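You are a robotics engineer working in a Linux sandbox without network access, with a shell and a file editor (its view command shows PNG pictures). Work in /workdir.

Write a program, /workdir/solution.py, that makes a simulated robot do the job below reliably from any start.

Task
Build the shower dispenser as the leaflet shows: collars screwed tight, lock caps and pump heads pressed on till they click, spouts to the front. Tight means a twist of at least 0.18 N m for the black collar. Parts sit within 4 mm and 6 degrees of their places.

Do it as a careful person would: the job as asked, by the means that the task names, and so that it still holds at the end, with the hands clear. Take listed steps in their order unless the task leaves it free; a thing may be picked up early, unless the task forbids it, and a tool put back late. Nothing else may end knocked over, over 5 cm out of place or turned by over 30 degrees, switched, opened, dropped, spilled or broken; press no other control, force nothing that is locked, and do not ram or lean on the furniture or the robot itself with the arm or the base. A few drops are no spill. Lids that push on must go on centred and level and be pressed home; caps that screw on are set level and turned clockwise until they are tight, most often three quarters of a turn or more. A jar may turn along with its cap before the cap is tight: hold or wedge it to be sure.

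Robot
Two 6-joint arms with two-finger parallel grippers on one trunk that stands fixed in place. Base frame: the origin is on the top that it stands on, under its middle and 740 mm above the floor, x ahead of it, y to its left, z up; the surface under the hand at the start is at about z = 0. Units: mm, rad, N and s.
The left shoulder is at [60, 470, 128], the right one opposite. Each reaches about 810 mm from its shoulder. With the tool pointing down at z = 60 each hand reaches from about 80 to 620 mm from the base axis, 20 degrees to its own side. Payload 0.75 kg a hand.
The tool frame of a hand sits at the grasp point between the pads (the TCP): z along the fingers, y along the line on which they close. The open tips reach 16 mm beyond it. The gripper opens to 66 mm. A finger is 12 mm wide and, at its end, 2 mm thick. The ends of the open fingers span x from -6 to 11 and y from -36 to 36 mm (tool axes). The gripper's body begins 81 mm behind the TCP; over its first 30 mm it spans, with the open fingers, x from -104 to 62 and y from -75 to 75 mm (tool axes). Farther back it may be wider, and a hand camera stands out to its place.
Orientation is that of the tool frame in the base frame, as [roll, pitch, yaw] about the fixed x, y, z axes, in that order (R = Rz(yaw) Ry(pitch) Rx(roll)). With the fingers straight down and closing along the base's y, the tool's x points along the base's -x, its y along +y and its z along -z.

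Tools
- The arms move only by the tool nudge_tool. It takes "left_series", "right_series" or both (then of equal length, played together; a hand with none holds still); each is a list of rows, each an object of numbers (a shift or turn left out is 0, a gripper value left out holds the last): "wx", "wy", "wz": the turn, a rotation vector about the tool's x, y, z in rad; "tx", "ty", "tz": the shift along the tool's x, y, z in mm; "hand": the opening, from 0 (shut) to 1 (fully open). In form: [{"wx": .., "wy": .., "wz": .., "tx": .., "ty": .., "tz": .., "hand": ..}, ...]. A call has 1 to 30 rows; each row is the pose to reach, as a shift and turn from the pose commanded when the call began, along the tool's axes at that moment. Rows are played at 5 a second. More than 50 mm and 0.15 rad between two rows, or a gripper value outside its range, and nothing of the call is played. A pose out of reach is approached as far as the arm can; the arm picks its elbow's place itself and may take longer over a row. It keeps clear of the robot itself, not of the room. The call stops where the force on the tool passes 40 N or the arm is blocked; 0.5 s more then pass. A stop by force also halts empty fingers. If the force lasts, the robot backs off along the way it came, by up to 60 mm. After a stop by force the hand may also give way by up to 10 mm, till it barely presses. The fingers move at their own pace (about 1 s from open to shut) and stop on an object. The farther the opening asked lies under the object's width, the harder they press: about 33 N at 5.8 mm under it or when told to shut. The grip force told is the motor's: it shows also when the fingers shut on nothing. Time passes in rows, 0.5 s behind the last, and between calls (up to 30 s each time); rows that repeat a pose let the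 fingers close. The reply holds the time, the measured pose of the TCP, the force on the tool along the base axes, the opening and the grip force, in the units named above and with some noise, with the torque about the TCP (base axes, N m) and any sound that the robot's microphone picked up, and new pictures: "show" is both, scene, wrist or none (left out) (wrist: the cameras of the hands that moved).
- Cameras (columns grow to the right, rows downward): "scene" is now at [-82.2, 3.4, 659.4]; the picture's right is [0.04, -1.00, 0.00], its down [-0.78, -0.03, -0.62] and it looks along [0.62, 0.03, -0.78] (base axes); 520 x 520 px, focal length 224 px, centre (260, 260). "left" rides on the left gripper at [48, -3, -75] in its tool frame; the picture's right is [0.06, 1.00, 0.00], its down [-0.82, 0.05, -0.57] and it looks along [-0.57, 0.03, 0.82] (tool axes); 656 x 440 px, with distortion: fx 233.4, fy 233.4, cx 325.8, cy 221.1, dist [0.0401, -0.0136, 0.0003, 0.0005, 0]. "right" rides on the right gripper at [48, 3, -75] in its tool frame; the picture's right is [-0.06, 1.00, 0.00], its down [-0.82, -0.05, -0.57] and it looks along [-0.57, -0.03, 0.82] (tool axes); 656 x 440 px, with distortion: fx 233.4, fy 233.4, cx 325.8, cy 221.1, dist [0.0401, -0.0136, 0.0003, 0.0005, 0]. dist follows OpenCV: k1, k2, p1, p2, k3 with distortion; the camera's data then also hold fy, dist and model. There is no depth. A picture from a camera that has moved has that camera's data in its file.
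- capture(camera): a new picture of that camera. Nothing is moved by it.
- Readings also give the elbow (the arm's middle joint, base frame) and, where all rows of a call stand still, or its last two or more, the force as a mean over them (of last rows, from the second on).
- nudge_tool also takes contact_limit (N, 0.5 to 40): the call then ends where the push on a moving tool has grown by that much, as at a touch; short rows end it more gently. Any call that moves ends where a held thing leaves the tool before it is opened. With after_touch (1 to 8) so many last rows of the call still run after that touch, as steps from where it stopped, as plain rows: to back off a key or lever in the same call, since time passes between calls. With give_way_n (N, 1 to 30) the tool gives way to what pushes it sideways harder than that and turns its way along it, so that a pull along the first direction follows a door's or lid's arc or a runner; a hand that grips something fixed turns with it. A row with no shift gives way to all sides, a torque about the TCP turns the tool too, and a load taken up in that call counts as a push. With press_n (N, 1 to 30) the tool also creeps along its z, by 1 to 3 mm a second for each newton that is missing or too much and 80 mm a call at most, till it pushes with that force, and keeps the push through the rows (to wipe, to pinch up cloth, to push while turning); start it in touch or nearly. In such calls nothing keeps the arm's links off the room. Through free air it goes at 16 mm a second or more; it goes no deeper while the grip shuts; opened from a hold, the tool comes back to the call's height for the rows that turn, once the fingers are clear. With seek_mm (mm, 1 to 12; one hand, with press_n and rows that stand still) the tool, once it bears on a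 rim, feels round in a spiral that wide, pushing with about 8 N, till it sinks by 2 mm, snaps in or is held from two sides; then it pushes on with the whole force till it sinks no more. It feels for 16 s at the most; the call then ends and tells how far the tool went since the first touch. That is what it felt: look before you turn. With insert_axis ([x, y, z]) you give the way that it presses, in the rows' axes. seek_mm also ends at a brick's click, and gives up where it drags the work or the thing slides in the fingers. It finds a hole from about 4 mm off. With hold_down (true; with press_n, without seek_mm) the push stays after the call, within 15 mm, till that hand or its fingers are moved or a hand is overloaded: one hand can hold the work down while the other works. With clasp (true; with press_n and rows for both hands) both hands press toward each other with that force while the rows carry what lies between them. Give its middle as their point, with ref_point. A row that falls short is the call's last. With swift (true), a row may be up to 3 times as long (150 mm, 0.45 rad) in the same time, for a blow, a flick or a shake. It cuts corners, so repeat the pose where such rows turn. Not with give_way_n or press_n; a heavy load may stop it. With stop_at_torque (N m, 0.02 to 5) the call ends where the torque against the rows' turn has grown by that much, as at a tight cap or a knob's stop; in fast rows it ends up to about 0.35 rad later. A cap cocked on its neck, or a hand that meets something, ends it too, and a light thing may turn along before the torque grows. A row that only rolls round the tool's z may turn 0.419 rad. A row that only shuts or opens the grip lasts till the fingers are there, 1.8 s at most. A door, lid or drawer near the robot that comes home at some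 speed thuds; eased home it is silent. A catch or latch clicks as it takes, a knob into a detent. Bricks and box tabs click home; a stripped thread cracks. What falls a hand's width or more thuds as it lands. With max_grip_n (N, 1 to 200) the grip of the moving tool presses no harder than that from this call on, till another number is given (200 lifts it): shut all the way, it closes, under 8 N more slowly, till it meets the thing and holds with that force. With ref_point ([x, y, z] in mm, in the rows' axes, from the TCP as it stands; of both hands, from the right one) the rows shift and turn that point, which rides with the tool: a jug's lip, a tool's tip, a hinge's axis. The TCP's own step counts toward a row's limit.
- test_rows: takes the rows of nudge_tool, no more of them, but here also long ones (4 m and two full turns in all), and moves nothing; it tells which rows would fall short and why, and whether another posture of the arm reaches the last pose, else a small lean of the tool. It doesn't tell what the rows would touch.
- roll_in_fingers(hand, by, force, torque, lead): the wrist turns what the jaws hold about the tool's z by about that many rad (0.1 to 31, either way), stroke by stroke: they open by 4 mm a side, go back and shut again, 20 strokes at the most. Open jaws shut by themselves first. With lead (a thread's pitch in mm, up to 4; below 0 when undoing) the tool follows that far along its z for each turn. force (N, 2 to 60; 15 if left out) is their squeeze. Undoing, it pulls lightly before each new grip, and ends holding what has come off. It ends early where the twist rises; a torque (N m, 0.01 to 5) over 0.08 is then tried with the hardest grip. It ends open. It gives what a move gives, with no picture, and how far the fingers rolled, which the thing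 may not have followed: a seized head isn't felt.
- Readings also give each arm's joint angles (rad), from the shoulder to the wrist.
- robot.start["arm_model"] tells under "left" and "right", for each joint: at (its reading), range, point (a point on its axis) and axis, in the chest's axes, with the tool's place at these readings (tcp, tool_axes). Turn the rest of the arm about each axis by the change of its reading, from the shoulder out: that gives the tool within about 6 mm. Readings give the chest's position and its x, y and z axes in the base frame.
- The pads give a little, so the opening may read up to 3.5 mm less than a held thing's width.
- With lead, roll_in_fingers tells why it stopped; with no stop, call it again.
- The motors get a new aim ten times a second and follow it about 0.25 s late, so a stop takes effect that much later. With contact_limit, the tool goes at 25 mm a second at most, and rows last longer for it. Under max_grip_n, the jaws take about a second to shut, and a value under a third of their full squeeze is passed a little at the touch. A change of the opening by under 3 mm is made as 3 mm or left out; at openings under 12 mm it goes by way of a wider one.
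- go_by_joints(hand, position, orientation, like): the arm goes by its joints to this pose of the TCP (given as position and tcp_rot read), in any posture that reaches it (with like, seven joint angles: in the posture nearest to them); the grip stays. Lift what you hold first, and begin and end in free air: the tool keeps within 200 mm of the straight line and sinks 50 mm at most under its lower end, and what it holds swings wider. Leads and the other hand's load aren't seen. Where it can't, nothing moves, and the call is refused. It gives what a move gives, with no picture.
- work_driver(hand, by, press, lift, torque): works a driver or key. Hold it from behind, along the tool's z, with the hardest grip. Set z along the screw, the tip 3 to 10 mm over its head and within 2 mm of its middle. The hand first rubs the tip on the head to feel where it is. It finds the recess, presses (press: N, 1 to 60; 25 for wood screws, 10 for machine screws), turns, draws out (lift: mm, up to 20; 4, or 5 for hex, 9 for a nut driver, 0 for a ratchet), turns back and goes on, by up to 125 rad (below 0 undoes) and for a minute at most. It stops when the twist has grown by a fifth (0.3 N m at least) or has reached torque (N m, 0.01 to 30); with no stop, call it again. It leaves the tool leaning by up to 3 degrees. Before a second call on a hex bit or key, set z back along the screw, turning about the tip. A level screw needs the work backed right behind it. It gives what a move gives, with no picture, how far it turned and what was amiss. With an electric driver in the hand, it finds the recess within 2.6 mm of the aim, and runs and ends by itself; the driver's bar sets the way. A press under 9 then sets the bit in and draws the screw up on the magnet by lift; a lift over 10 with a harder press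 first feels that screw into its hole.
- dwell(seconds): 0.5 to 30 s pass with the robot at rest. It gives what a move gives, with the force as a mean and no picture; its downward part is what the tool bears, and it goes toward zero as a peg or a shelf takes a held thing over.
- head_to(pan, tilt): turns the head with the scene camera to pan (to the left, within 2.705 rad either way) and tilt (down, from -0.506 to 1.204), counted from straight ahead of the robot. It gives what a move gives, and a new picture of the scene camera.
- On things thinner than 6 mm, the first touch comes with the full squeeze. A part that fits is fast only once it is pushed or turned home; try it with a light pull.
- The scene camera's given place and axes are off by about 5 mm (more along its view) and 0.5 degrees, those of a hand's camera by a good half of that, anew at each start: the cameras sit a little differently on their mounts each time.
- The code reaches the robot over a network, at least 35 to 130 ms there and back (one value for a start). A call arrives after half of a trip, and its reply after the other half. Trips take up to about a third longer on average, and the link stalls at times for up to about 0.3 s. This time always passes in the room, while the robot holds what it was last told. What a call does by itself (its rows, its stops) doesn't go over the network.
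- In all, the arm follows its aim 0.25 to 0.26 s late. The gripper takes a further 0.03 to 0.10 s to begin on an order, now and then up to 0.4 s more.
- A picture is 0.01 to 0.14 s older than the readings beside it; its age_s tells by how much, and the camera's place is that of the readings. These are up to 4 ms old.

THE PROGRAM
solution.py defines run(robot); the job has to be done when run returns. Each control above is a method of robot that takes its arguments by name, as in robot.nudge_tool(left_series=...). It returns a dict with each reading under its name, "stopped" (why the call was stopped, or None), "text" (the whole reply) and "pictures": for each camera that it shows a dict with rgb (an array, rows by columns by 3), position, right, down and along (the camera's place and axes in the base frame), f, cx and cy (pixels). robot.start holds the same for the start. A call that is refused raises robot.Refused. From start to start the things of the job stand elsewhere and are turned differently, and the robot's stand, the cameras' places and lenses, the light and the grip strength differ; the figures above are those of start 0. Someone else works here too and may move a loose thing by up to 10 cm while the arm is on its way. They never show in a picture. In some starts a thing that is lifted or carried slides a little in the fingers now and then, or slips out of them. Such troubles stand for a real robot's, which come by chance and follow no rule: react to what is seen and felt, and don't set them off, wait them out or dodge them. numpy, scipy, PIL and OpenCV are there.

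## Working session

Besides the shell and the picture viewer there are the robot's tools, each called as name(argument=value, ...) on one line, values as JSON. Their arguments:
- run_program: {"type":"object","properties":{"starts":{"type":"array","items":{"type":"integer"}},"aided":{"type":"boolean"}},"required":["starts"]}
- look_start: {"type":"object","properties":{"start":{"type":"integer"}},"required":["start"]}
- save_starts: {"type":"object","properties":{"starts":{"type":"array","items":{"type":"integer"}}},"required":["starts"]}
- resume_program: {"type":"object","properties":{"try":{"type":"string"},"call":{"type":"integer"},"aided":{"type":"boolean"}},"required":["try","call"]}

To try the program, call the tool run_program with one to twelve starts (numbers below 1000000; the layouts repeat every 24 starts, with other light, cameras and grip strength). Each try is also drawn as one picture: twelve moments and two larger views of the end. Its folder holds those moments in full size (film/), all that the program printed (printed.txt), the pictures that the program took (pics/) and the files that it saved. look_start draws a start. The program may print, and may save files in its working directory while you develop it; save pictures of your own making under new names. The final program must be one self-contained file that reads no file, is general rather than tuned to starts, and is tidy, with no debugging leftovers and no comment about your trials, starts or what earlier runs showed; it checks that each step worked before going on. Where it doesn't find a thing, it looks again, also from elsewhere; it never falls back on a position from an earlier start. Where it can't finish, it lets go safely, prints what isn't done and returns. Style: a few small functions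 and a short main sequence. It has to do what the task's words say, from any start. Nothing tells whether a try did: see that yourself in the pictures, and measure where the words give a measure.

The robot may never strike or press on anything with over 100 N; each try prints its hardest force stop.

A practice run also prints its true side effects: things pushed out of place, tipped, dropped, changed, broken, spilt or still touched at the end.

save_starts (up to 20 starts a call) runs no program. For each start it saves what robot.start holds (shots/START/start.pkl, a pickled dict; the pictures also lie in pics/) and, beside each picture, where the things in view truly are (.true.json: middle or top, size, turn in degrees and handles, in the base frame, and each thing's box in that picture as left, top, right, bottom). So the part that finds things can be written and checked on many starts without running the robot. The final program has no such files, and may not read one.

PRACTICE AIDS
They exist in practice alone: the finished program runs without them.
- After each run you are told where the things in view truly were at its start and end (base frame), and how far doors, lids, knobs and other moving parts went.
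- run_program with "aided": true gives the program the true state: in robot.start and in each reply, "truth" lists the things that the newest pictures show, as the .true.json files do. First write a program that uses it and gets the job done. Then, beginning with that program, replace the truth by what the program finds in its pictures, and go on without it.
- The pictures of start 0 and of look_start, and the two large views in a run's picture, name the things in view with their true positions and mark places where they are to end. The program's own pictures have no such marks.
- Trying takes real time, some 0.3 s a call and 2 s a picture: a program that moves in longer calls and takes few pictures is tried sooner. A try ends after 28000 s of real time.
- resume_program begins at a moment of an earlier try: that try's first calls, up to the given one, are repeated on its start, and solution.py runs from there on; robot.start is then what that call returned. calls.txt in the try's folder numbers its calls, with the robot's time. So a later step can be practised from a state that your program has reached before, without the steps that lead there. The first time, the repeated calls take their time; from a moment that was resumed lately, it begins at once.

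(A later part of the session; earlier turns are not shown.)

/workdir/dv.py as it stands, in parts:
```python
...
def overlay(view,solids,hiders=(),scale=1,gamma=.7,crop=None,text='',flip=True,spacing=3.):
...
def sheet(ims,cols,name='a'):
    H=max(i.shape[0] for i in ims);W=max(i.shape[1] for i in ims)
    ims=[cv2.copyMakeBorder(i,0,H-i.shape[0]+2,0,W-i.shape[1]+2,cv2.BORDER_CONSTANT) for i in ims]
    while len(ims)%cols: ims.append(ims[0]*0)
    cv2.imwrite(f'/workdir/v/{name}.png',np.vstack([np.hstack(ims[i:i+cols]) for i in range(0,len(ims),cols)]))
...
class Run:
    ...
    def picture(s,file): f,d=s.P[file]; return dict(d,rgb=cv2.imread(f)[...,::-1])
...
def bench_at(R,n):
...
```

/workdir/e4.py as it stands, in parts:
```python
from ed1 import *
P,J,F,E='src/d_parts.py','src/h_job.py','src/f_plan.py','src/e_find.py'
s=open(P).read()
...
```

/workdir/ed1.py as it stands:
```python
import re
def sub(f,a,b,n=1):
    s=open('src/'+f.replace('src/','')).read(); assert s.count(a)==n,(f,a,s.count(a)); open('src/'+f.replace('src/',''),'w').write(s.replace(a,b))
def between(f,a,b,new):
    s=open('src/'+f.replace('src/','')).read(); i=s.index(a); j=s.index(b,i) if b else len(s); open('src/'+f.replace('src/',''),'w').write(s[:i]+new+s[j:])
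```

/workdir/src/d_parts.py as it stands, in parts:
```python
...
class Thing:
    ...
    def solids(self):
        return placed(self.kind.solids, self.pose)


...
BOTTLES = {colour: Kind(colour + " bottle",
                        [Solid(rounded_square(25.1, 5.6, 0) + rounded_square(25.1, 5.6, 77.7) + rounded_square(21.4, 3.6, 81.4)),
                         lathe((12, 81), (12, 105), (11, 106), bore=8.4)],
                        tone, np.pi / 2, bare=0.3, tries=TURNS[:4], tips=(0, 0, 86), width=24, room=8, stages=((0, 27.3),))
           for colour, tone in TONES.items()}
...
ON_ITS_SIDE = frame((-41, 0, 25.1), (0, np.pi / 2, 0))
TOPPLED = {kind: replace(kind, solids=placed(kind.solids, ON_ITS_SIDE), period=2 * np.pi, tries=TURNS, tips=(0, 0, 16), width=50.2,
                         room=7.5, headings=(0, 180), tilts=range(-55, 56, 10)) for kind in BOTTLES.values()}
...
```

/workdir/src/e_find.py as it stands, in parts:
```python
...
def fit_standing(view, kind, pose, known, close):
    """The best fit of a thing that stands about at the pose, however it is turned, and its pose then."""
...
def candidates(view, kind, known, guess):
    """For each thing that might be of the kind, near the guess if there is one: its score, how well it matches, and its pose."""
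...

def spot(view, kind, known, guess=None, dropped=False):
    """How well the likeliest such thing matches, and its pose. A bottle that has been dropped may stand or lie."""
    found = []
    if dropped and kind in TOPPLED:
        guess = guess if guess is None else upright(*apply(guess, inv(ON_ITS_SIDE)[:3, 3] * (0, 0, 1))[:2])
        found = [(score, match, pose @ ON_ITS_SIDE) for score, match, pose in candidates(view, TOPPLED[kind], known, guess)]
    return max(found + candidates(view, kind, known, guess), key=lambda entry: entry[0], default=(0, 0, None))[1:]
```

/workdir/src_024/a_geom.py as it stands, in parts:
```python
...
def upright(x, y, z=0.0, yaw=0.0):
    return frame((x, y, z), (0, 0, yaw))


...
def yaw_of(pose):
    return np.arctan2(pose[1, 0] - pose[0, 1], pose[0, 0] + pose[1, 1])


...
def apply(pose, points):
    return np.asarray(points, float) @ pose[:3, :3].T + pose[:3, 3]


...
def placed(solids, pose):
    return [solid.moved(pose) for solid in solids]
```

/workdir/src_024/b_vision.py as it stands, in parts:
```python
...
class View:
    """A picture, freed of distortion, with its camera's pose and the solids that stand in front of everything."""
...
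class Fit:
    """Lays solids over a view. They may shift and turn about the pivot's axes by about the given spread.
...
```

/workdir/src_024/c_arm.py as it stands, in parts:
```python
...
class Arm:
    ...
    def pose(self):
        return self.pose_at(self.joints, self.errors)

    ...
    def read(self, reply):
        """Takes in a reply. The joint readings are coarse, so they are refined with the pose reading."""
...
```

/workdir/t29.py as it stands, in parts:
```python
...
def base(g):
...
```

```bash
cd /workdir && cat src/z_hooks.py | head -120; ls runs/026_start92 runs/026_start92/film | head -40; ./lg 026_start92 "." 0 99999 400 150 | sed -n '1,400p' | grep -n -E "DROP|LOC|TAKE|PLAN|LOWER|TROUBLE|HAND" | head -50
```

```text
# ================= DEV HOOKS
import pickle, traceback, time as _time, sys as _sys
np.set_printoptions(precision=2, suppress=True, linewidth=220)
DEV = dict(calls=[], fits=[], moves=[], notes=[])
_LOGF = open("dev.txt", "w")
def dlog(*a):
    t = DEV["calls"][-1][2].get("time",0) if DEV["calls"] else 0
    print("[%d %.0f]" % (len(DEV["calls"]), t), *a, file=_LOGF, flush=True)
class Proxy:
    def __init__(s, r): s.r = r; s.start = r.start; s.Refused = r.Refused; DEV["start"] = s.strip(r.start, 0)
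    def strip(s, rep, n):
        for c, p in rep.get("pictures", {}).items(): p["file"] = "%03d_%s" % (n, c)
        out = dict(rep); out["pictures"] = {c: {k: v for k, v in p.items() if k != "rgb"} for c, p in rep.get("pictures", {}).items()}
        return out
    def __getattr__(s, name):
        def call(**kw):
            rep = getattr(s.r, name)(**kw)
            DEV["calls"].append((name, kw, s.strip(rep, len(DEV["calls"]) + 1)))
            if rep.get("stopped"): dlog("STOP", name, rep["stopped"][:150])
            if "heard" in rep: dlog("HEARD", rep["heard"])
            if "out of reach" in rep["text"]: dlog("REACH", [l for l in rep["text"].splitlines() if "out of reach" in l])
            return rep
        return call
_vi = View.__init__
def _vinit(self, picture, *a, **k):
    _vi(self, picture, *a, **k); self.file = picture.get("file")
View.__init__ = _vinit
_SEEN = {}
def _raw(solids): return [_SEEN.setdefault(s.points.tobytes(), (s.points.astype(np.float32), s.planes.astype(np.float32), s.edges, s.normals.astype(np.float32), s.bores)) for s in solids]
_fi = Fit.__init__
def _finit(self, view, solids, pivot, spread, hiders=(), *a, **k):
    _fi(self, view, solids, pivot, spread, hiders, *a, **k)
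    f = _sys._getframe(1)
    while f.f_code.co_name in ("<genexpr>", "<listcomp>"): f = f.f_back
    who = f.f_code.co_name + "<" + f.f_back.f_code.co_name
    if who.startswith("find_mount") or who.startswith("fitted") and (f.f_locals["share"] == 1 or "scene" in view.file or self.match < 0.4): return
    DEV["fits"].append(dict(who=who, file=view.file, pose=view.pose, solids=_raw(solids), hiders=_raw([*hiders, *view.hiders]), pivot=pivot, spread=spread, move=self.move, match=self.match, step=self.step, fill=self.fill, count=self.count))
    if not who.startswith(("fitted", "calibrate")): dlog("   fit", len(DEV["fits"]) - 1, who, view.file, self.step * [1, 1, 1, 57.3, 57.3, 57.3], "m %.2f n %d f %.2f" % (self.match, self.count, self.fill))
Fit.__init__ = _finit
_af = Arm.follow
def _follow(self, path, push=0.0, free=True, **o):
    q0, trim = self.joints, self.trim.copy(); done = _af(self, path, push, free, **o)
    DEV["moves"].append(dict(n=len(DEV["calls"]), side=self.side, who=_sys._getframe(1).f_code.co_name, q0=q0, want=path[-1], q=self.joints, aim=self.aim, way=self.way, trim=trim, push=push, free=free, done=done, lost=self.lost, rows=len(path), errors=self.errors))
    return done
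Arm.follow = _follow
def _trace(owner, name, fmt):
    f = owner[name] if isinstance(owner, dict) else getattr(owner, name)
    def g(*a, **k):
        try: r = f(*a, **k)
        except Trouble as e: dlog(name.upper(), "TROUBLE", e); raise
        try: dlog(name.upper(), fmt(r, *a, **k))
        except ZeroDivisionError: pass
        except Exception as e: dlog(name.upper(), "fmt", e)
        return r
    owner.__setitem__(name, g) if isinstance(owner, dict) else setattr(owner, name, g)
def _p(T): return "(%.1f %.1f %.1f | %.1f %.1f %.1f)" % (*T[:3, 3], *(57.3 * twist(upright(0, 0, 0, -yaw_of(T)) @ T)[3:5]), 57.3 * yaw_of(T))
def _g(a, b): return "(%.1f %.1f %.1f | %.1f %.1f %.1f)" % tuple(gap(a, b) * [1, 1, 1, 57.3, 57.3, 57.3])
_G = globals()
_trace(_G, "take", lambda r, b, p, g: "%s %s" % (p.kind.name, (r or 1 / 0) and "%s tilt %.0f cost %.1f w %.1f" % (r.arm.side + "-relay" * (r.goal is not g) + "-long" * (r.kind is HEAD_FETCHES[0]) + "-slant" * (r.kind is HEAD_FETCHES[1]), 57.3 * (np.pi - lean_of(r.grip)), r.cost, r.arm.width)))
_trace(_G, "lower", lambda r, a, t, rim, f, rad: "%.1f rim %s floor %s r %s off %s F %s" % (r, rim, f, rad, _g(t, a.pose), a.reply[a.side + "_force"]))
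_trace(_G, "press", lambda r, a, t: "%s off %s %s" % ("snap" in a.sounds, _g(t, a.pose), " ".join("%d:%.1f" % (m["push"], a.pose_at(m["q"], a.errors)[2, 3] - t[2, 3]) for m in DEV["moves"][-5:] if m["who"] == "press")))
_trace(_G, "keep_straight", lambda r, b, a, g: _p(inv(g) @ a.load.pose))
_trace(_G, "inspect", lambda r, b, a, p, **k: "%s %s" % (p.kind.name, _p(inv(b.built[0].pose) @ p.pose)))
_trace(_G, "line_up", lambda r, b, a, h, o, z, bias: "%s z %.1f bias %s miss %s" % (a.load.kind.name, z, bias, _g(raised(r, z) @ a.held, a.load.pose)))
_trace(_G, "pass_rim", lambda r, *a: r)
_trace(Bench, "locate", lambda r, b, v, p: "%s %s %s" % (p.kind.name, _p(p.pose), [(i, round(f["match"], 2)) for i, f in enumerate(DEV["fits"]) if f["file"] == v.file][:4]))
_trace(_G, "pass_stem", lambda r, *a: r)
_trace(Bench, "look_over", lambda r, b, p: _p(p.pose))
_trace(_G, "recover", lambda r, *a: "")
_trace(_G, "move_part", lambda r, *a: r)
_trace(Bench, "survey", lambda r, b: " ".join("%s %.0f %.0f;" % (t.kind.name, *t.pose[:2, 3]) for t in b.built[:1] + b.fixed + b.loose))
_trace(Bench, "calibrate", lambda r, b, a: "%s %d %s" % (a.side, len(a.sightings), a.errors * ([1000] * 6 + [1] * 3)))
_trace(_G, "turn_down", lambda r, a, t: "%.2f w %.1f %s h %s" % (r, a.width, [round(1000 * (m["aim"][5] - m["q"][5])) for m in DEV["moves"][-5:]],
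    " ".join("%.1f" % (a.pose_at(m["q"], a.errors)[2, 3] - t[2, 3]) for m in list(itertools.takewhile(lambda m: m["who"] == "roll_to", DEV["moves"][::-1]))[::-5])))
_trace(_G, "screw", lambda r, *a: "")
_trace(_G, "put", lambda r, *a: 1 / 0)
_trace(_G, "set_down", lambda r, *a: "")
_trace(Bench, "hover", lambda r, b, a, t: (r[2, 3] - t[2, 3] > 50 or 1 / 0) and round(r[2, 3] - t[2, 3]))
_trace(Bench, "register", lambda r, *a: 1 / 0)
ALLK = [BASE, PUMP, *LAID_OUT]
def snap(b):
    things = b.built + b.fixed + b.loose
    return copy.deepcopy(dict(things=[(t.kind.name, t.pose, t.source, t.sure, t.stack and [things.index(u) for u in t.stack]) for t in things], n=(len(b.built), len(b.fixed)), surveys=b.surveys,
        stands={k.name: [s.points for s in v] for k, v in b.stands.items()},
        arms=[dict({k: getattr(a, k) for k in ("errors", "mount", "way", "trim", "held", "aim", "lost")}, load=things.index(a.load) if a.load else None) for a in b.arms]))
def unsnap(robot, d):
    b = Bench(robot); K = {k.name: k for k in ALLK}; things = [Thing(K[n], p, s, sure=u) for n, p, s, u, _ in d["things"]]; stacks = {}
    for t, x in zip(things, d["things"]):
        if x[4]: t.stack = stacks.setdefault(tuple(x[4]), [things[i] for i in x[4]])
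    i, j = d["n"]; b.built, b.fixed, b.loose, b.surveys = things[:i], things[i:i + j], things[i + j:], d["surveys"]
    b.stands = {K[k]: [Solid(p) for p in v] for k, v in d["stands"].items()}
    for a, x in zip(b.arms, d["arms"]):
        a.__dict__.update(x); a.load = None if x["load"] is None else things[x["load"]]; a.read(robot.start)
    return b
DEV["snaps"] = []
def _snapped(name):
    f = _G[name]
    def g(b, *a, **k):
        DEV["snaps"].append((len(DEV["calls"]), name, snap(b))); return f(b, *a, **k)
    _G[name] = g
for _n in ("put", "install", "screw"): _snapped(_n)
ATTEMPTS = 8
_inst = install
def install(bench, kind, host, offset):
    try: return _inst(bench, kind, host, offset)
    except Trouble as e:
        dlog("GIVEUP", e); print("GIVEUP", e)
        if kind in PLATES.values() or kind in (CAP, HEAD): return None
        raise
_run = run
def run(robot):
    try: _run(Proxy(robot))
    except BaseException: dlog(traceback.format_exc()); print(traceback.format_exc()[-300:])
    finally: pickle.dump(DEV, open("dev.pkl", "wb"))
runs/026_start92:
calls.txt
dev.pkl
dev.txt
film
film.png
pics
printed.txt
solution.py

runs/026_start92/film:
00_0s.png
01_49s.png
02_91s.png
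03_133s.png
04_187s.png
05_287s.png
06_404s.png
07_570s.png
08_780s.png
09_876s.png
10_990s.png
11_1064s.png
5:[36 134] LOCATE purple bottle (154.6 308.5 2.3 | 0.0 -0.1 -8.4) [(13, 0.76), (14, 0.75), (15, 0.97)]
8:[46 149] TAKE purple bottle left tilt 12 cost 0.5 w 22.0
9:[48 155] DROPPED [([176.0, 283.0, 25.0], 0.0, 90)]
10:[48 155] PUT TROUBLE slipped
11:[48 155] MOVE_PART TROUBLE slipped
13:[56 178] LOCATE TROUBLE the purple bottle is not where it was seen
14:[58 183] LOCATE TROUBLE the purple bottle is not where it was seen
15:[61 190] LOCATE TROUBLE the purple bottle is not where it was seen
16:[63 195] LOCATE TROUBLE the purple bottle is not where it was seen
17:[63 195] TAKE TROUBLE the purple bottle is not where it was seen
18:[63 195] MOVE_PART TROUBLE the purple bottle is not where it was seen
21:[70 242] LOCATE purple bottle (159.8 236.3 26.9 | 0.0 90.0 70.5) [(19, 0.51), (20, 0.41), (21, 0.67)]
24:[78 265] TAKE purple bottle left-relay tilt 65 cost 8.8 w 49.0
30:[94 297] LOWER -0.5 rim 4 floor -2 r 0 off (0.2 0.1 -0.5 | -0.4 -0.3 -0.3) F [0.5, -2.1, 12.3]
33:[103 326] LOCATE purple bottle (121.7 21.3 -0.5 | 0.1 -0.2 -0.9) [(28, 0.49), (29, 0.92), (30, 0.93), (31, 0.97)]
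34:[105 334] LOCATE purple bottle (121.9 20.9 -0.6 | 0.0 -0.2 -0.8) [(37, 0.49), (38, 0.5), (39, 0.92), (40, 0.91)]
37:[113 353] TAKE purple bottle right tilt 0 cost 0.1 w 21.3
51:[131 380] LOWER 0.3 rim 27.3 floor -2.0 r 0 off (-0.7 0.8 0.3 | 0.3 0.1 -0.1) F [4.7, 7.7, 14.1]
57:[141 406] LOCATE orange bottle (468.7 138.7 -2.2 | 0.0 -0.1 89.4) [(63, 0.89), (64, 0.89), (65, 1.0), (66, 0.54)]
58:[143 414] LOCATE orange bottle (469.2 138.6 -2.4 | 0.1 -0.0 -0.5) [(68, 0.92), (69, 0.92), (70, 1.0), (71, 1.0)]
59:[145 422] LOCATE orange bottle (469.1 138.5 -2.5 | 0.1 -0.1 89.5) [(72, 0.89), (73, 0.9), (74, 1.0)]
60:[147 430] LOCATE orange bottle (469.4 138.4 -2.6 | -0.1 -0.0 179.5) [(75, 0.89), (76, 0.9), (77, 1.0)]
61:[149 438] LOCATE orange bottle (469.1 138.7 -2.5 | -0.2 -0.0 179.5) [(78, 0.91), (79, 0.91), (80, 1.0), (81, 1.0)]
64:[156 455] TAKE orange bottle left tilt 0 cost 0.1 w 22.8
65:[158 459] DROPPED [([522.0, -10.0, 25.0], 11.0, 90)]
66:[158 459] PUT TROUBLE slipped
67:[158 459] MOVE_PART TROUBLE slipped
69:[166 482] LOCATE orange bottle (516.2 47.4 25.7 | -0.0 90.0 -77.6) [(84, 0.5), (85, 0.67), (86, 0.77), (87, 0.63)]
71:[171 520] LOCATE orange bottle (532.2 -20.6 24.3 | -0.0 90.0 102.1) [(90, 0.58), (91, 0.59), (92, 0.45), (93, 0.88)]
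72:[173 538] LOCATE orange bottle (533.1 -24.5 23.5 | -0.0 89.9 102.4) [(98, 0.75), (99, 0.74), (100, 0.59), (101, 0.91)]
75:[179 563] TAKE orange bottle left-relay tilt 55 cost 6.0 w 49.0
85:[202 603] LOWER 26.9 rim 4 floor -2 r 0 off (0.2 -9.9 26.9 | -2.3 2.3 1.5) F [-5.1, 12.4, 28.8]
88:[209 618] LOCATE TROUBLE the orange bottle is not where it was seen
89:[211 626] LOCATE TROUBLE the orange bottle is not where it was seen
90:[214 637] LOCATE TROUBLE the orange bottle is not where it was seen
91:[216 646] LOCATE TROUBLE the orange bottle is not where it was seen
92:[216 646] TAKE TROUBLE the orange bottle is not where it was seen
93:[216 646] MOVE_PART TROUBLE the orange bottle is not where it was seen
96:[222 692] LOCATE TROUBLE the orange bottle is not where it was seen
97:[224 701] LOCATE TROUBLE the orange bottle is not where it was seen
98:[227 712] LOCATE TROUBLE the orange bottle is not where it was seen
99:[229 720] LOCATE TROUBLE the orange bottle is not where it was seen
100:[229 720] TAKE TROUBLE the orange bottle is not where it was seen
101:[229 720] MOVE_PART TROUBLE the orange bottle is not where it was seen
104:[235 765] LOCATE TROUBLE the orange bottle is not where it was seen
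105:[237 781] LOCATE TROUBLE the orange bottle is not where it was seen
106:[240 795] LOCATE TROUBLE the orange bottle is not where it was seen
107:[242 807] LOCATE TROUBLE the orange bottle is not where it was seen
108:[242 807] TAKE TROUBLE the orange bottle is not where it was seen
109:[242 807] MOVE_PART TROUBLE the orange bottle is not where it was seen
```

```bash
cd /workdir && cat dv.py; cat sh.py; cat t96.py | head -50
```

```text
# dev helpers
import sys,glob,pickle,json,time,os
for f in sorted(glob.glob('/workdir/src/[a-y]_*.py')): exec(compile(open(f).read(),f,'exec'))
np.set_printoptions(precision=2,suppress=True,linewidth=200)
def pic(f):
    d=json.load(open(f+'.json')); d['rgb']=cv2.imread(f+'.png')[...,::-1]; return d
def overlay(view,solids,hiders=(),scale=1,gamma=.7,crop=None,text='',flip=True,spacing=3.):
    im=(255*(view.rgb.clip(0,255)/255)**gamma).astype(np.uint8)[...,::-1]
    uv=view.project(outline(view,solids,hiders,None,spacing)[0]) if len(solids) else np.zeros((0,2))
    o=np.zeros(2)
    if crop is not None:
        c=(uv.min(0)+uv.max(0))/2 if len(uv) else view.size/2; h=np.array(crop)
        o=np.clip(c-h/2,0,view.size-h).astype(int); im=im[o[1]:o[1]+h[1],o[0]:o[0]+h[0]]
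    im=cv2.resize(im,None,fx=scale,fy=scale,interpolation=cv2.INTER_CUBIC)
    for u in (uv-o+.5)*scale-.5: cv2.circle(im,tuple(np.rint(u).astype(int).tolist()),int(scale>=2),(255,255,0),-1)
    if flip: im=im[::-1,::-1].copy()
    cv2.putText(im,text,(4,14),0,.45,(0,0,255),1)
    return im
def sheet(ims,cols,name='a'):
    H=max(i.shape[0] for i in ims);W=max(i.shape[1] for i in ims)
    ims=[cv2.copyMakeBorder(i,0,H-i.shape[0]+2,0,W-i.shape[1]+2,cv2.BORDER_CONSTANT) for i in ims]
    while len(ims)%cols: ims.append(ims[0]*0)
    cv2.imwrite(f'/workdir/v/{name}.png',np.vstack([np.hstack(ims[i:i+cols]) for i in range(0,len(ims),cols)]))
def _mk(x):
    o=Solid(); o.points,o.planes,o.edges,o.normals=x[0].astype(float),x[1].astype(float),x[2],x[3].astype(float); o.bores=x[4] if len(x)>4 else []; return o
class Fake:
    def __init__(s,start): s.start=start
    def nudge_tool(s,**k): return s.rep
class Run:
    def __init__(s,name):
        s.dir=glob.glob(f'/workdir/runs/{name}')[0]; s.D=pickle.load(open(s.dir+'/dev.pkl','rb')); s.P={}; s.rep={}
        for c in('left','right','scene'):
            fs=sorted(glob.glob(f'{s.dir}/pics/*_{c}.png'),key=lambda f:int(os.path.basename(f).split('_')[0]))
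            rs=[r for r in [s.D['start']]+[x[2] for x in s.D['calls']] if c in r['pictures']]
            if len(fs)!=len(rs): print('count differs',c,len(fs),len(rs))
            for f,r in zip(fs,rs): s.P[r['pictures'][c]['file']]=(f,r['pictures'][c]); s.rep[r['pictures'][c]['file']]=r
    def picture(s,file): f,d=s.P[file]; return dict(d,rgb=cv2.imread(f)[...,::-1])
    def reply(s,file): return dict(s.rep[file],pictures={file.split('_')[1]:s.picture(file)})
    def fit(s,i):
        f=s.D['fits'][i]; mk=lambda L:[_mk(x) for x in L]
        return View(s.picture(f['file']),f['pose'],mk(f['hiders'])),mk(f['solids']),f
    def show(s,i,**k):
        v,S,f=s.fit(i); return overlay(v,placed(S,f['move']),text='%d %s m%.2f'%(i,f['file'],f['match']),flip='scene' not in f['file'],**k)
def bench_at(R,n):
    c,name,d=[s for s in R.D['snaps'] if s[0]<=n][-1]
    b=Bench(Fake(R.D['start'])); K={k.name:k for k in [BASE,*LAID_OUT]}; things=[Thing(K[m],p,s,sure=u) for m,p,s,u,_ in d['things']]; stacks={}
    for t,x in zip(things,d['things']):
        if x[4]: t.stack=stacks.setdefault(tuple(x[4]),[things[i] for i in x[4]])
    i,j=d['n']; b.built,b.fixed,b.loose=things[:i],things[i:i+j],things[i+j:]; b.stands={K[k]:[Solid(p) for p in v] for k,v in d['stands'].items()}
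    for a,x in zip(b.arms,d['arms']): a.__dict__.update(x); a.load=None if x['load'] is None else things[x['load']]; a.read(R.D['calls'][c-1][2])
    return b
# sh.py RUN scale cropw croph cols fit...   (a+b overlays two fits of one view)
from dv import *
a=sys.argv[1:]; sc=float(a[1]); crop=(int(a[2]),int(a[3])) if int(a[2]) else None; ims=[]; RS={}
for x in a[5:]:
    run=a[0]
    if ':' in x: st,x=x.split(':'); run=a[0].split('_')[0]+'_start'+st
    R=RS.get(run) or RS.setdefault(run,Run(run)); S=[]
    for i in x.split('+'): v,s,f=R.fit(int(i)); S+=placed(s,f['move']); v0=v if len(S)==len(s) else v0
    ims.append(overlay(v0,S,scale=sc,crop=crop,text='%s %s m%.2f'%(x,f['file'],f['match']),flip='scene' not in f['file'],spacing=4))
sheet(ims,int(a[4]))
from dv import *
R=Run('024_start85'); b=bench_at(R,79); kind=BOTTLES['orange']; part=[t for t in b.loose if t.kind is kind][0]; ims=[]
for n,(name,kw,r) in enumerate(R.D['calls'],1):
    if n<86 or n>135: continue
    for c,p in r['pictures'].items():
        t=time.time()
        if c=='scene':
            v=View(R.picture(p['file'])); base=b.built[0]; f=Fit(v,base.solids,base.pose,(5,5,8,.003,.003,.015),b.built[1].solids); v.pose=inv(f.move)@v.pose; g=None
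        else:
            a=b.arms[c=='right']; a.load=None; a.read(r); v=a.view(R.picture(p['file']),a.joints); g=upright(194,52)
        S=[candidates(v,k,b.solids(part),g) for k in (kind,TOPPLED[kind])]
        m,pose=spot(v,kind,b.solids(part),g,True)
        print(p['file'],[['%.2f/%.2f'%x[:2] for x in s] for s in S],m and (apply(pose,(0,0,53)).round(),np.degrees(np.arctan2(pose[1,2],pose[0,2])).round()),'%.0fs'%(time.time()-t))
        if m and len(ims)<6 and (c=='scene' or n%2==0): ims.append(overlay(v,placed(kind.solids,pose),scale=1,crop=(330,260),flip=c!='scene',text=p['file']))
sheet(ims,3)
```

```bash
cd /workdir && export OMP_NUM_THREADS=1 OPENBLAS_NUM_THREADS=1; cat > t98.py <<'E'
from dv import *
for run in ('026_start92','026_start94'):
    R=Run(run); last=None
    for n,(name,kw,r) in enumerate(R.D['calls'],1):
        t=[(t['centre'],t['yaw'],t['tilt']) for t in r.get('truth',[]) if 'orange' in t['name'] and 'bottle' in t['name']]
        if t and t!=last and 150<n<260: print(run,n,t); last=t
E
python3 t98.py; python3 sh.py 026_start92 1 400 330 3 86 93 101 102 103 104; ./lg 026_start92 "fit|LINE" 165 204 20 150
```

```text
026_start92 151 [([466.0, 128.0, 53.0], -1.0, 0)]
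026_start92 155 [([467.0, 128.0, 94.0], -1.0, 0)]
026_start92 156 [([468.0, 127.0, 95.0], -1.0, 1)]
026_start92 157 [([522.0, -10.0, 25.0], 11.0, 90)]
026_start92 177 [([521.0, -10.0, 25.0], 12.0, 90)]
026_start92 178 [([521.0, -11.0, 66.0], 11.0, 90)]
026_start92 180 [([289.0, 4.0, 167.0], 88.0, 126)]
026_start92 181 [([116.0, 14.0, 53.0], 135.0, 180)]
026_start92 183 [([116.0, 13.0, 53.0], 135.0, 180)]
026_start92 202 [([116.0, 10.0, 53.0], 136.0, 178)]
026_start92 203 [([116.0, 9.0, 53.0], 136.0, 178)]
026_start92 204 [([117.0, 12.0, 53.0], 136.0, 180)]
026_start94 151 [([427.0, 318.0, 53.0], 124.0, 0)]
[179 563]    fit 102 in_hand<take 179_left [-0.08  0.11 -0.02  0.02  0.39  0.05] m 0.57 n 306 f 0.32
[179 563]    fit 103 in_hand<take 179_left [-0.08  0.11 -0.02  0.01  0.41  0.04] m 0.57 n 306 f 0.32
[182 578]    fit 104 in_hand<place 182_left [-0.02  0.03 -0.03  0.01 -0.82 -0.14] m 0.60 n 301 f 0.27
[182 578]    fit 105 in_hand<place 182_left [-0.02  0.03 -0.02 -0.01 -0.89 -0.13] m 0.59 n 300 f 0.27
[187 584]    fit 106 in_hand<place 187_left [ 0.08 -0.17  0.35  0.03 -1.25 -0.02] m 0.65 n 278 f 0.24
[187 584]    fit 107 in_hand<place 187_left [ 0.06 -0.19  0.36 -0.02 -1.38 -0.03] m 0.66 n 272 f 0.24
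[192 590]    fit 108 in_hand<place 192_left [ 0.08 -0.07  0.3   0.14 -0.97  0.05] m 0.61 n 275 f 0.22
[192 590]    fit 109 in_hand<place 192_left [ 0.07 -0.08  0.29  0.13 -1.06  0.06] m 0.62 n 275 f 0.22
[197 596]    fit 110 in_hand<place 197_left [-0.03 -0.01  0.28  0.11 -1.06  0.08] m 0.59 n 274 f 0.20
[197 596]    fit 111 in_hand<place 197_left [-0.06 -0.01  0.29  0.11 -1.19  0.1 ] m 0.59 n 274 f 0.20
[201 601] LINE_UP orange bottle z 8.5 bias [0. 0. 0.] miss (0.7 -8.1 19.6 | -2.2 0.3 0.7)
```

View /workdir/v/a.png

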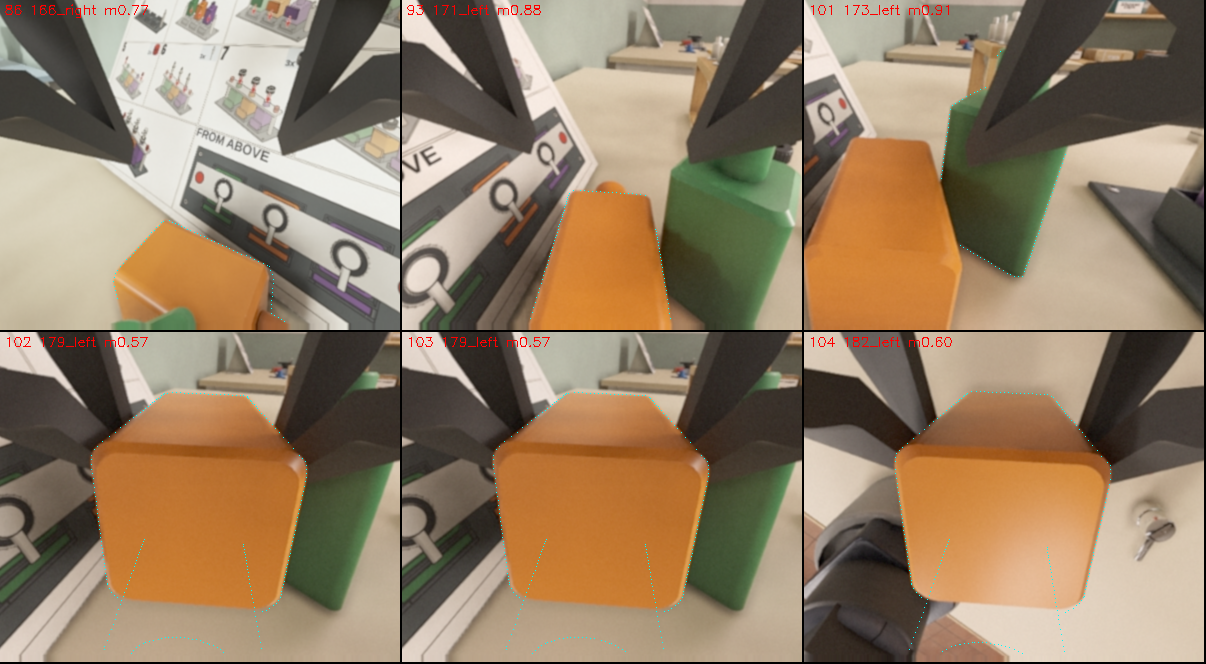

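```bash
cd /workdir && export OMP_NUM_THREADS=1 OPENBLAS_NUM_THREADS=1; sed -n '/^class Fit/,/^def [a-z]/p' src/b_vision.py | head -75; for s in 79 85 92 94; do echo == $s; ./lg 026_start$s "DROPPED|LOCATE [a-z]+ bottle.* (9[01]|8[89])\.[0-9] " 0 9999 14 110; done
```

```text
class Fit:
    """Lays solids over a view. They may shift and turn about the pivot's axes by about the given spread.

    move carries them to where they are seen; match is the share of their outline that lies on edges there.
    With paint, fill and spill tell how much of it lies just inside and just outside. With near, only the
    outline close to that solid counts.
    """

    def __init__(self, view, solids, pivot, spread, hiders=(), paint=None, near=None):
        spread = np.array(spread, float)
        self.step, self.move, self.match, self.count = np.zeros(6), np.eye(4), 0.0, 0
        self.covariance, self.fill, self.spill = np.diag(spread ** 2), 1.0, 0.0
        for reach in (0, 3, 2, 1.5, 1.5):
            moved = placed(solids, self.move)
            points, directions = outline(view, moved, hiders, near)
            if len(points) < 12:
                self.match = 0.0
                return
            pixels, normals, rates = linearise(view, points, directions, pivot @ frame(self.step[:3]))
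            inwards = 0 * normals if paint is None else inward(view, moved, pixels, normals)
            if reach:
                self.refine(*nearest_edges(view, pixels, normals, reach), (normals[..., None] * rates).sum(1), spread, reach / 3)
            else:
                self.step = coarse_search(view, pixels, normals, rates, spread, paint, inwards)
            self.move = pivot @ frame(self.step[:3], self.step[3:]) @ inv(pivot)
        if inwards.any():
            self.fill, self.spill = (view.pick(paint, pixels + side * inwards)[inwards.any(1)].mean() for side in (1, -1))

    def refine(self, offsets, clear, rates, spread, scale):
        change = np.zeros(6)
        for _ in range(5):
            misses = offsets - rates @ change
            weighted = rates.T * clear / (1 + (misses / scale) ** 2) / (2 * scale) ** 2
            self.covariance = inv(weighted @ rates + np.diag(spread ** -2))
            change = self.covariance @ (weighted @ offsets - self.step / spread ** 2)
        self.step = self.step + change
        self.match, self.count = float(np.mean((np.abs(misses) < 0.8) & (clear > 0.25))), len(offsets)
== 79
[44 147] DROPPED [([97.0, 141.0, 53.0], -13.0, 0)]
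[101 275] DROPPED [([433.0, 280.0, 25.0], 39.0, 90)]
[119 354] LOCATE orange bottle (406.3 224.3 24.9 | -0.0 89.9 67.3) [(48, 0.99), (49, 0.99), (50, 0.69), (51, 0
[182 485] DROPPED [([641.0, 233.0, 25.0], 68.0, 90)]
== 85
[49 151] DROPPED [([426.0, 108.0, 53.0], 68.0, 0)]
[118 307] DROPPED [([107.0, 45.0, 25.0], -114.0, 90)]
[127 332] LOCATE orange bottle (108.6 98.7 25.0 | -0.0 90.0 -85.4) [(61, 0.89)]
[129 343] LOCATE orange bottle (107.0 99.7 23.3 | 0.2 89.8 -85.2) [(62, 0.96), (63, 0.96)]
[198 490] DROPPED [([413.0, 320.0, 25.0], -40.0, 90)]
[204 500] LOCATE green bottle (456.4 359.1 21.8 | -0.1 90.0 -131.1) [(99, 0.85)]
[207 518] LOCATE green bottle (456.8 357.5 24.1 | -0.0 89.9 -131.3) [(100, 0.99), (101, 0.97)]
== 92
[48 155] DROPPED [([176.0, 283.0, 25.0], 0.0, 90)]
[70 242] LOCATE purple bottle (159.8 236.3 26.9 | 0.0 90.0 70.5) [(19, 0.51), (20, 0.41), (21, 0.67)]
[158 459] DROPPED [([522.0, -10.0, 25.0], 11.0, 90)]
[166 482] LOCATE orange bottle (516.2 47.4 25.7 | -0.0 90.0 -77.6) [(84, 0.5), (85, 0.67), (86, 0.77), (87, 0.
[171 520] LOCATE orange bottle (532.2 -20.6 24.3 | -0.0 90.0 102.1) [(90, 0.58), (91, 0.59), (92, 0.45), (93, 
[173 538] LOCATE orange bottle (533.1 -24.5 23.5 | -0.0 89.9 102.4) [(98, 0.75), (99, 0.74), (100, 0.59), (101
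== 94
[50 167] DROPPED [([535.0, -22.0, 25.0], -163.0, 90)]
[61 199] LOCATE purple bottle (525.9 30.6 24.1 | 0.1 90.0 -74.0) [(35, 0.77), (36, 0.56)]
[64 212] LOCATE purple bottle (547.9 -45.1 24.9 | -0.0 89.8 106.3) [(37, 0.86), (38, 0.47), (39, 0.86)]
[66 229] LOCATE purple bottle (547.9 -45.3 24.7 | -0.0 89.8 106.4) [(40, 0.86), (41, 0.5), (42, 0.87)]
```

```bash
cd /workdir && export OMP_NUM_THREADS=1 OPENBLAS_NUM_THREADS=1; cat > t99.py <<'E'
from dv import *
cases=[('79','orange',119,(406.3,224.3,67.3)),('85','orange',127,(108.6,98.7,-85.4)),('85','orange',129,(107,99.7,-85.2)),('85','green',204,(456.4,359.1,-131.1)),('85','green',207,(456.8,357.5,-131.3)),
('92','purple',70,(159.8,236.3,70.5)),('92','orange',166,(516.2,47.4,-77.6)),('92','orange',171,(532.2,-20.6,102.1)),('92','orange',173,(533.1,-24.5,102.4)),
('94','purple',61,(525.9,30.6,-74)),('94','purple',64,(547.9,-45.1,106.3)),('94','purple',66,(547.9,-45.3,106.4))]
RS={}; ims=[]
for st,c,n,(x,y,yaw) in cases:
    R=RS.get(st) or RS.setdefault(st,Run('026_start'+st))
    i=[i for i,f in enumerate(R.D['fits']) if f['file'].startswith('%03d_'%n)][0]
    v,S,f=R.fit(i); K=TOPPLED[BOTTLES[c]]; mid=upright(x,y,0,np.radians(yaw))@upright(41,0); out=[]
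    for turn in (0,np.pi):
        K1=replace(K,tries=((0,0,0),))
        fit,p=fit_standing(v,K1,mid@upright(0,0,0,turn),[],True)
        out.append('m%.2f n%d f%.2f s%.2f'%(fit.match,fit.count,fit.fill,fit.spill))
        if st=='94' : ims.append(overlay(v,placed(K.solids,p),crop=(330,300),text='%s %d %d'%(st,n,turn)))
    print(st,c,n,out)
sheet(ims,6)
E
python3 t99.py
```

```text
79 orange 119 ['m0.99 n148 f0.33 s0.00', 'm0.97 n209 f0.33 s0.00']
85 orange 127 ['m0.90 n113 f0.46 s0.00', 'm0.78 n107 f0.40 s0.11']
85 orange 129 ['m0.96 n162 f0.60 s0.00', 'm0.93 n205 f0.61 s0.00']
85 green 204 ['m0.86 n97 f0.87 s0.00', 'm0.60 n145 f0.62 s0.01']
85 green 207 ['m0.99 n147 f0.79 s0.00', 'm0.97 n211 f0.79 s0.00']
92 purple 70 ['m0.67 n228 f0.64 s0.00', 'm0.58 n240 f0.57 s0.04']
92 orange 166 ['m0.79 n96 f0.73 s0.00', 'm0.58 n155 f0.53 s0.01']
92 orange 171 ['m0.88 n116 f0.72 s0.08', 'm0.84 n135 f0.71 s0.01']
92 orange 173 ['m0.74 n163 f0.42 s0.01', 'm0.70 n207 f0.41 s0.01']
94 purple 61 ['m0.77 n124 f0.81 s0.01', 'm0.98 n87 f0.82 s0.09']
94 purple 64 ['m0.86 n150 f0.66 s0.00', 'm0.76 n209 f0.67 s0.00']
94 purple 66 ['m0.87 n149 f0.67 s0.00', 'm0.83 n203 f0.66 s0.00']
```

```bash
cd /workdir && export OMP_NUM_THREADS=1 OPENBLAS_NUM_THREADS=1; python3 - <<'E'
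s=open('t99.py').read()
s=s.replace("""        out.append('m%.2f n%d f%.2f s%.2f'%(fit.match,fit.count,fit.fill,fit.spill))""","""        if turn==0: p0=p
        q=p0@upright(0,0,0,turn); body,neck=placed(K.solids,q)
        g=Fit(v,[neck],q,(1,1,1,.001,.001,.001),[body])
        out.append('m%.2f | neck m%.2f n%d e%.1f'%(fit.match,g.match,g.count,(g.match-.5)*g.count))""")
open('t99.py','w').write(s)
E
python3 t99.py
```

```text
79 orange 119 ['m0.99 | neck m0.00 n0 e-0.0', 'm0.97 | neck m0.00 n0 e-0.0']
85 orange 127 ['m0.90 | neck m0.90 n51 e20.5', 'm0.78 | neck m0.00 n0 e-0.0']
85 orange 129 ['m0.96 | neck m0.00 n0 e-0.0', 'm0.93 | neck m0.00 n0 e-0.0']
85 green 204 ['m0.86 | neck m0.00 n0 e-0.0', 'm0.60 | neck m0.02 n50 e-24.0']
85 green 207 ['m0.99 | neck m0.00 n0 e-0.0', 'm0.97 | neck m0.00 n0 e-0.0']
92 purple 70 ['m0.67 | neck m0.72 n53 e11.5', 'm0.58 | neck m0.00 n66 e-33.0']
92 orange 166 ['m0.79 | neck m0.00 n0 e-0.0', 'm0.58 | neck m0.18 n44 e-14.0']
92 orange 171 ['m0.88 | neck m0.00 n0 e-0.0', 'm0.84 | neck m0.27 n26 e-6.0']
92 orange 173 ['m0.74 | neck m0.00 n0 e-0.0', 'm0.70 | neck m0.00 n0 e-0.0']
94 purple 61 ['m0.77 | neck m0.63 n38 e5.0', 'm0.98 | neck m0.00 n0 e-0.0']
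94 purple 64 ['m0.86 | neck m0.00 n0 e-0.0', 'm0.76 | neck m0.00 n0 e-0.0']
94 purple 66 ['m0.87 | neck m0.00 n0 e-0.0', 'm0.83 | neck m0.00 n0 e-0.0']
```

View /workdir/v/a.png

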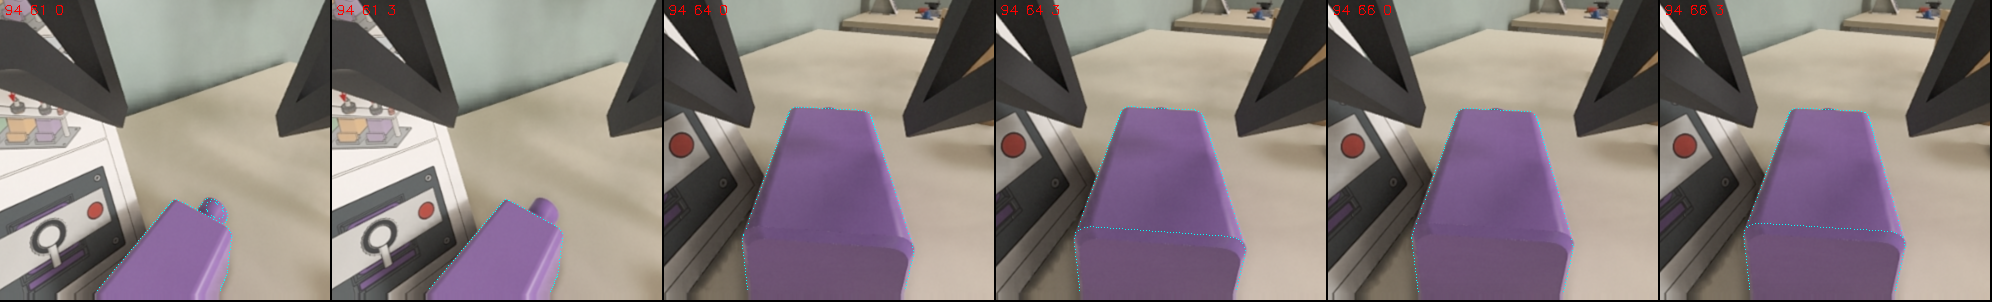

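```bash
cd /workdir && export OMP_NUM_THREADS=1 OPENBLAS_NUM_THREADS=1; cat > e8.py <<'E'
from ed1 import *
s=open('src/e_find.py').read()
a=s.index('def spot(view')
s=s[:a]+'''def end_for_end(view, kind, pose, axis):
    """A toppled bottle's pose, turned to where its neck shows. Where the view cannot tell, it keeps to an axis seen before."""
    def evidence(pose):
        body, neck = placed(kind.solids, pose)
        fit = Fit(view, [neck], pose, (1, 1, 1, 0.001, 0.001, 0.001), [body])
        return (fit.match - 0.5) * fit.count + 5 * pose[:3, 2] @ axis

    return max((pose @ upright(0, 0, 0, yaw) @ ON_ITS_SIDE for yaw in (0, np.pi)), key=evidence)


def spot(view, kind, known, guess=None, dropped=False):
    """How well the likeliest such thing matches, and its pose. A bottle that has been dropped may stand or lie."""
    found = []
    if dropped and kind in TOPPLED:
        axis = np.zeros(3) if guess is None else guess[:3, 2]
        guess = guess if guess is None else upright(*apply(guess, inv(ON_ITS_SIDE)[:3, 3] * (0, 0, 1))[:2])
        found = [(score, match, end_for_end(view, kind, pose, axis)) for score, match, pose in candidates(view, TOPPLED[kind], known, guess)]
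    return max(found + candidates(view, kind, known, guess), key=lambda entry: entry[0], default=(0, 0, None))[1:]
'''
open('src/e_find.py','w').write(s)
E
python3 e8.py; cat > t100.py <<'E'
from dv import *
# replay the sightings of lying bottles, chaining the guesses
for st,c,ns,true in [('92','orange',(166,171,173),-78),('94','purple',(61,64,66),-74),('85','orange',(127,129),-85),('85','green',(204,207),-131),('79','orange',(119,),67),('92','purple',(70,),70)]:
    R=Run('026_start'+st); g=None
    for n in ns:
        fs=[f for f in R.D['fits'] if f['file'].startswith('%03d_'%n)]; i=R.D['fits'].index(fs[0]) if False else [k for k,f in enumerate(R.D['fits']) if f is fs[0]][0]
        v,S,f=R.fit(i); v.hiders=v.hiders[-4:]
        if g is None: g=upright(*(f['move']@f['pivot'])[:2,3])
        m,p=spot(v,BOTTLES[c],[],g,True); g=p
        print(st,c,n,'%.2f'%m,p[:3,3].round(),np.degrees(np.arctan2(p[1,2],p[0,2])).round(),'true',true)
# the head's views
for run in ('024_start85','026_start79','026_start85','026_start92'):
    R=Run(run)
    for n,(name,kw,r) in enumerate(R.D['calls'],1):
        if 'scene' in r['pictures']:
            for t in r.get('truth',[]):
                if 'bottle' in t['name'] and t['tilt']==90:
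                    c=[c for c in BOTTLES if c in t['name']][0]; b=bench_at(R,n)
                    v=View(R.picture(r['pictures']['scene']['file'])); base=b.built[0]; f=Fit(v,base.solids,base.pose,(5,5,8,.003,.003,.015)); v.pose=inv(f.move)@v.pose
                    b.loose=[x for x in b.loose if x.kind is not BOTTLES[c]]
                    m,p=spot(v,BOTTLES[c],b.solids(),None,True)
                    print(run,n,c,t['centre'],'%.2f'%m,p is not None and (apply(p,(0,0,53)).round(),np.degrees(np.arctan2(p[1,2],p[0,2])).round()))
E
python3 t100.py
```

```text
92 orange 166 0.72 [517.  50.  23.] -77.0 true -78
92 orange 171 0.80 [533. -21.  24.] 102.0 true -78
92 orange 173 0.69 [533. -25.  24.] 102.0 true -78
94 purple 61 0.19 [563. -46.   0.] 78.0 true -74
94 purple 64 0.80 [548. -45.  25.] 106.0 true -74
94 purple 66 0.81 [548. -45.  25.] 106.0 true -74
85 orange 127 0.82 [109.  99.  25.] -85.0 true -85
85 orange 129 0.89 [107. 100.  23.] -85.0 true -85
85 green 204 0.76 [456. 359.  22.] -131.0 true -131
85 green 207 0.91 [457. 358.  24.] -131.0 true -131
79 orange 119 0.92 [406. 224.  25.] 67.0 true 67
92 purple 70 0.64 [160. 236.  27.] 70.0 true 70
024_start85 98 orange [150.0, -3.0, 25.0] 0.74 (array([155.,  -4.,  25.]), np.float64(-113.0))
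024_start85 111 orange [150.0, -3.0, 25.0] 0.74 (array([155.,  -4.,  25.]), np.float64(-114.0))
024_start85 124 orange [150.0, -3.0, 25.0] 0.70 (array([155.,  -5.,  25.]), np.float64(-113.0))
024_start85 135 orange [150.0, -3.0, 25.0] 0.74 (array([155.,  -4.,  25.]), np.float64(-113.0))
024_start85 146 orange [150.0, -3.0, 25.0] 0.72 (array([154.,  -4.,  25.]), np.float64(-114.0))
024_start85 159 orange [150.0, -3.0, 25.0] 0.72 (array([155.,  -5.,  25.]), np.float64(-113.0))
024_start85 172 orange [150.0, -3.0, 25.0] 0.77 (array([155.,  -4.,  25.]), np.float64(-113.0))
026_start79 116 orange [433.0, 280.0, 25.0] 0.72 (array([417., 250.,  25.]), np.float64(-112.0))
026_start79 197 green [641.0, 233.0, 25.0] 0.36 (array([326., 287.,  25.]), np.float64(-131.0))
026_start79 210 green [641.0, 233.0, 25.0] 0.42 (array([559., 220.,  25.]), np.float64(-151.0))
026_start79 222 green [641.0, 233.0, 25.0] 0.50 (array([607., 237.,  25.]), np.float64(170.0))
026_start79 233 green [641.0, 233.0, 25.0] 0.18 (array([590., 232.,  53.]), np.float64(-122.0))
026_start79 244 green [641.0, 233.0, 25.0] 0.38 (array([609., 238.,  53.]), np.float64(96.0))
026_start79 256 green [641.0, 233.0, 25.0] 0.11 (array([593., 228.,  53.]), np.float64(-78.0))
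026_start79 267 green [641.0, 233.0, 25.0] 0.20 (array([591., 232.,  53.]), np.float64(-150.0))
026_start92 66 purple [176.0, 283.0, 25.0] 0.72 (array([177., 289.,  25.]), np.float64(71.0))
```

```bash
cd /workdir && export OMP_NUM_THREADS=1 OPENBLAS_NUM_THREADS=1; cat > t101.py <<'E'
from dv import *
ims=[]
for run,n,c in (('026_start79',116,'orange'),('024_start85',98,'orange'),('026_start92',66,'purple')):
    R=Run(run); r=R.D['calls'][n-1][2]; b=bench_at(R,n)
    v=View(R.picture(r['pictures']['scene']['file'])); base=b.built[0]; f=Fit(v,base.solids,base.pose,(5,5,8,.003,.003,.015)); v.pose=inv(f.move)@v.pose
    b.loose=[x for x in b.loose if x.kind is not BOTTLES[c]]; K=TOPPLED[BOTTLES[c]]
    s,m,p=max(candidates(v,K,b.solids(),None),key=lambda e:e[0])
    for turn in (0,np.pi):
        q=p@upright(0,0,0,turn); body,neck=placed(K.solids,q); g=Fit(v,[neck],q,(1,1,1,.001,.001,.001),[body])
        print(run,turn,'%.2f'%m,np.degrees(yaw_of(q)).round(),'neck m%.2f n%d'%(g.match,g.count))
        ims.append(overlay(v,placed(K.solids,q),scale=3,crop=(80,80),flip=False,spacing=2))
sheet(ims,6)
E
python3 t101.py
```

```text
026_start79 0 0.72 68.0 neck m0.00 n0
026_start79 3.141592653589793 0.72 -112.0 neck m0.58 n12
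024_start85 0 0.74 -113.0 neck m1.00 n15
024_start85 3.141592653589793 0.74 67.0 neck m0.00 n12
026_start92 0 0.72 71.0 neck m0.00 n0
026_start92 3.141592653589793 0.72 -109.0 neck m0.25 n12
```

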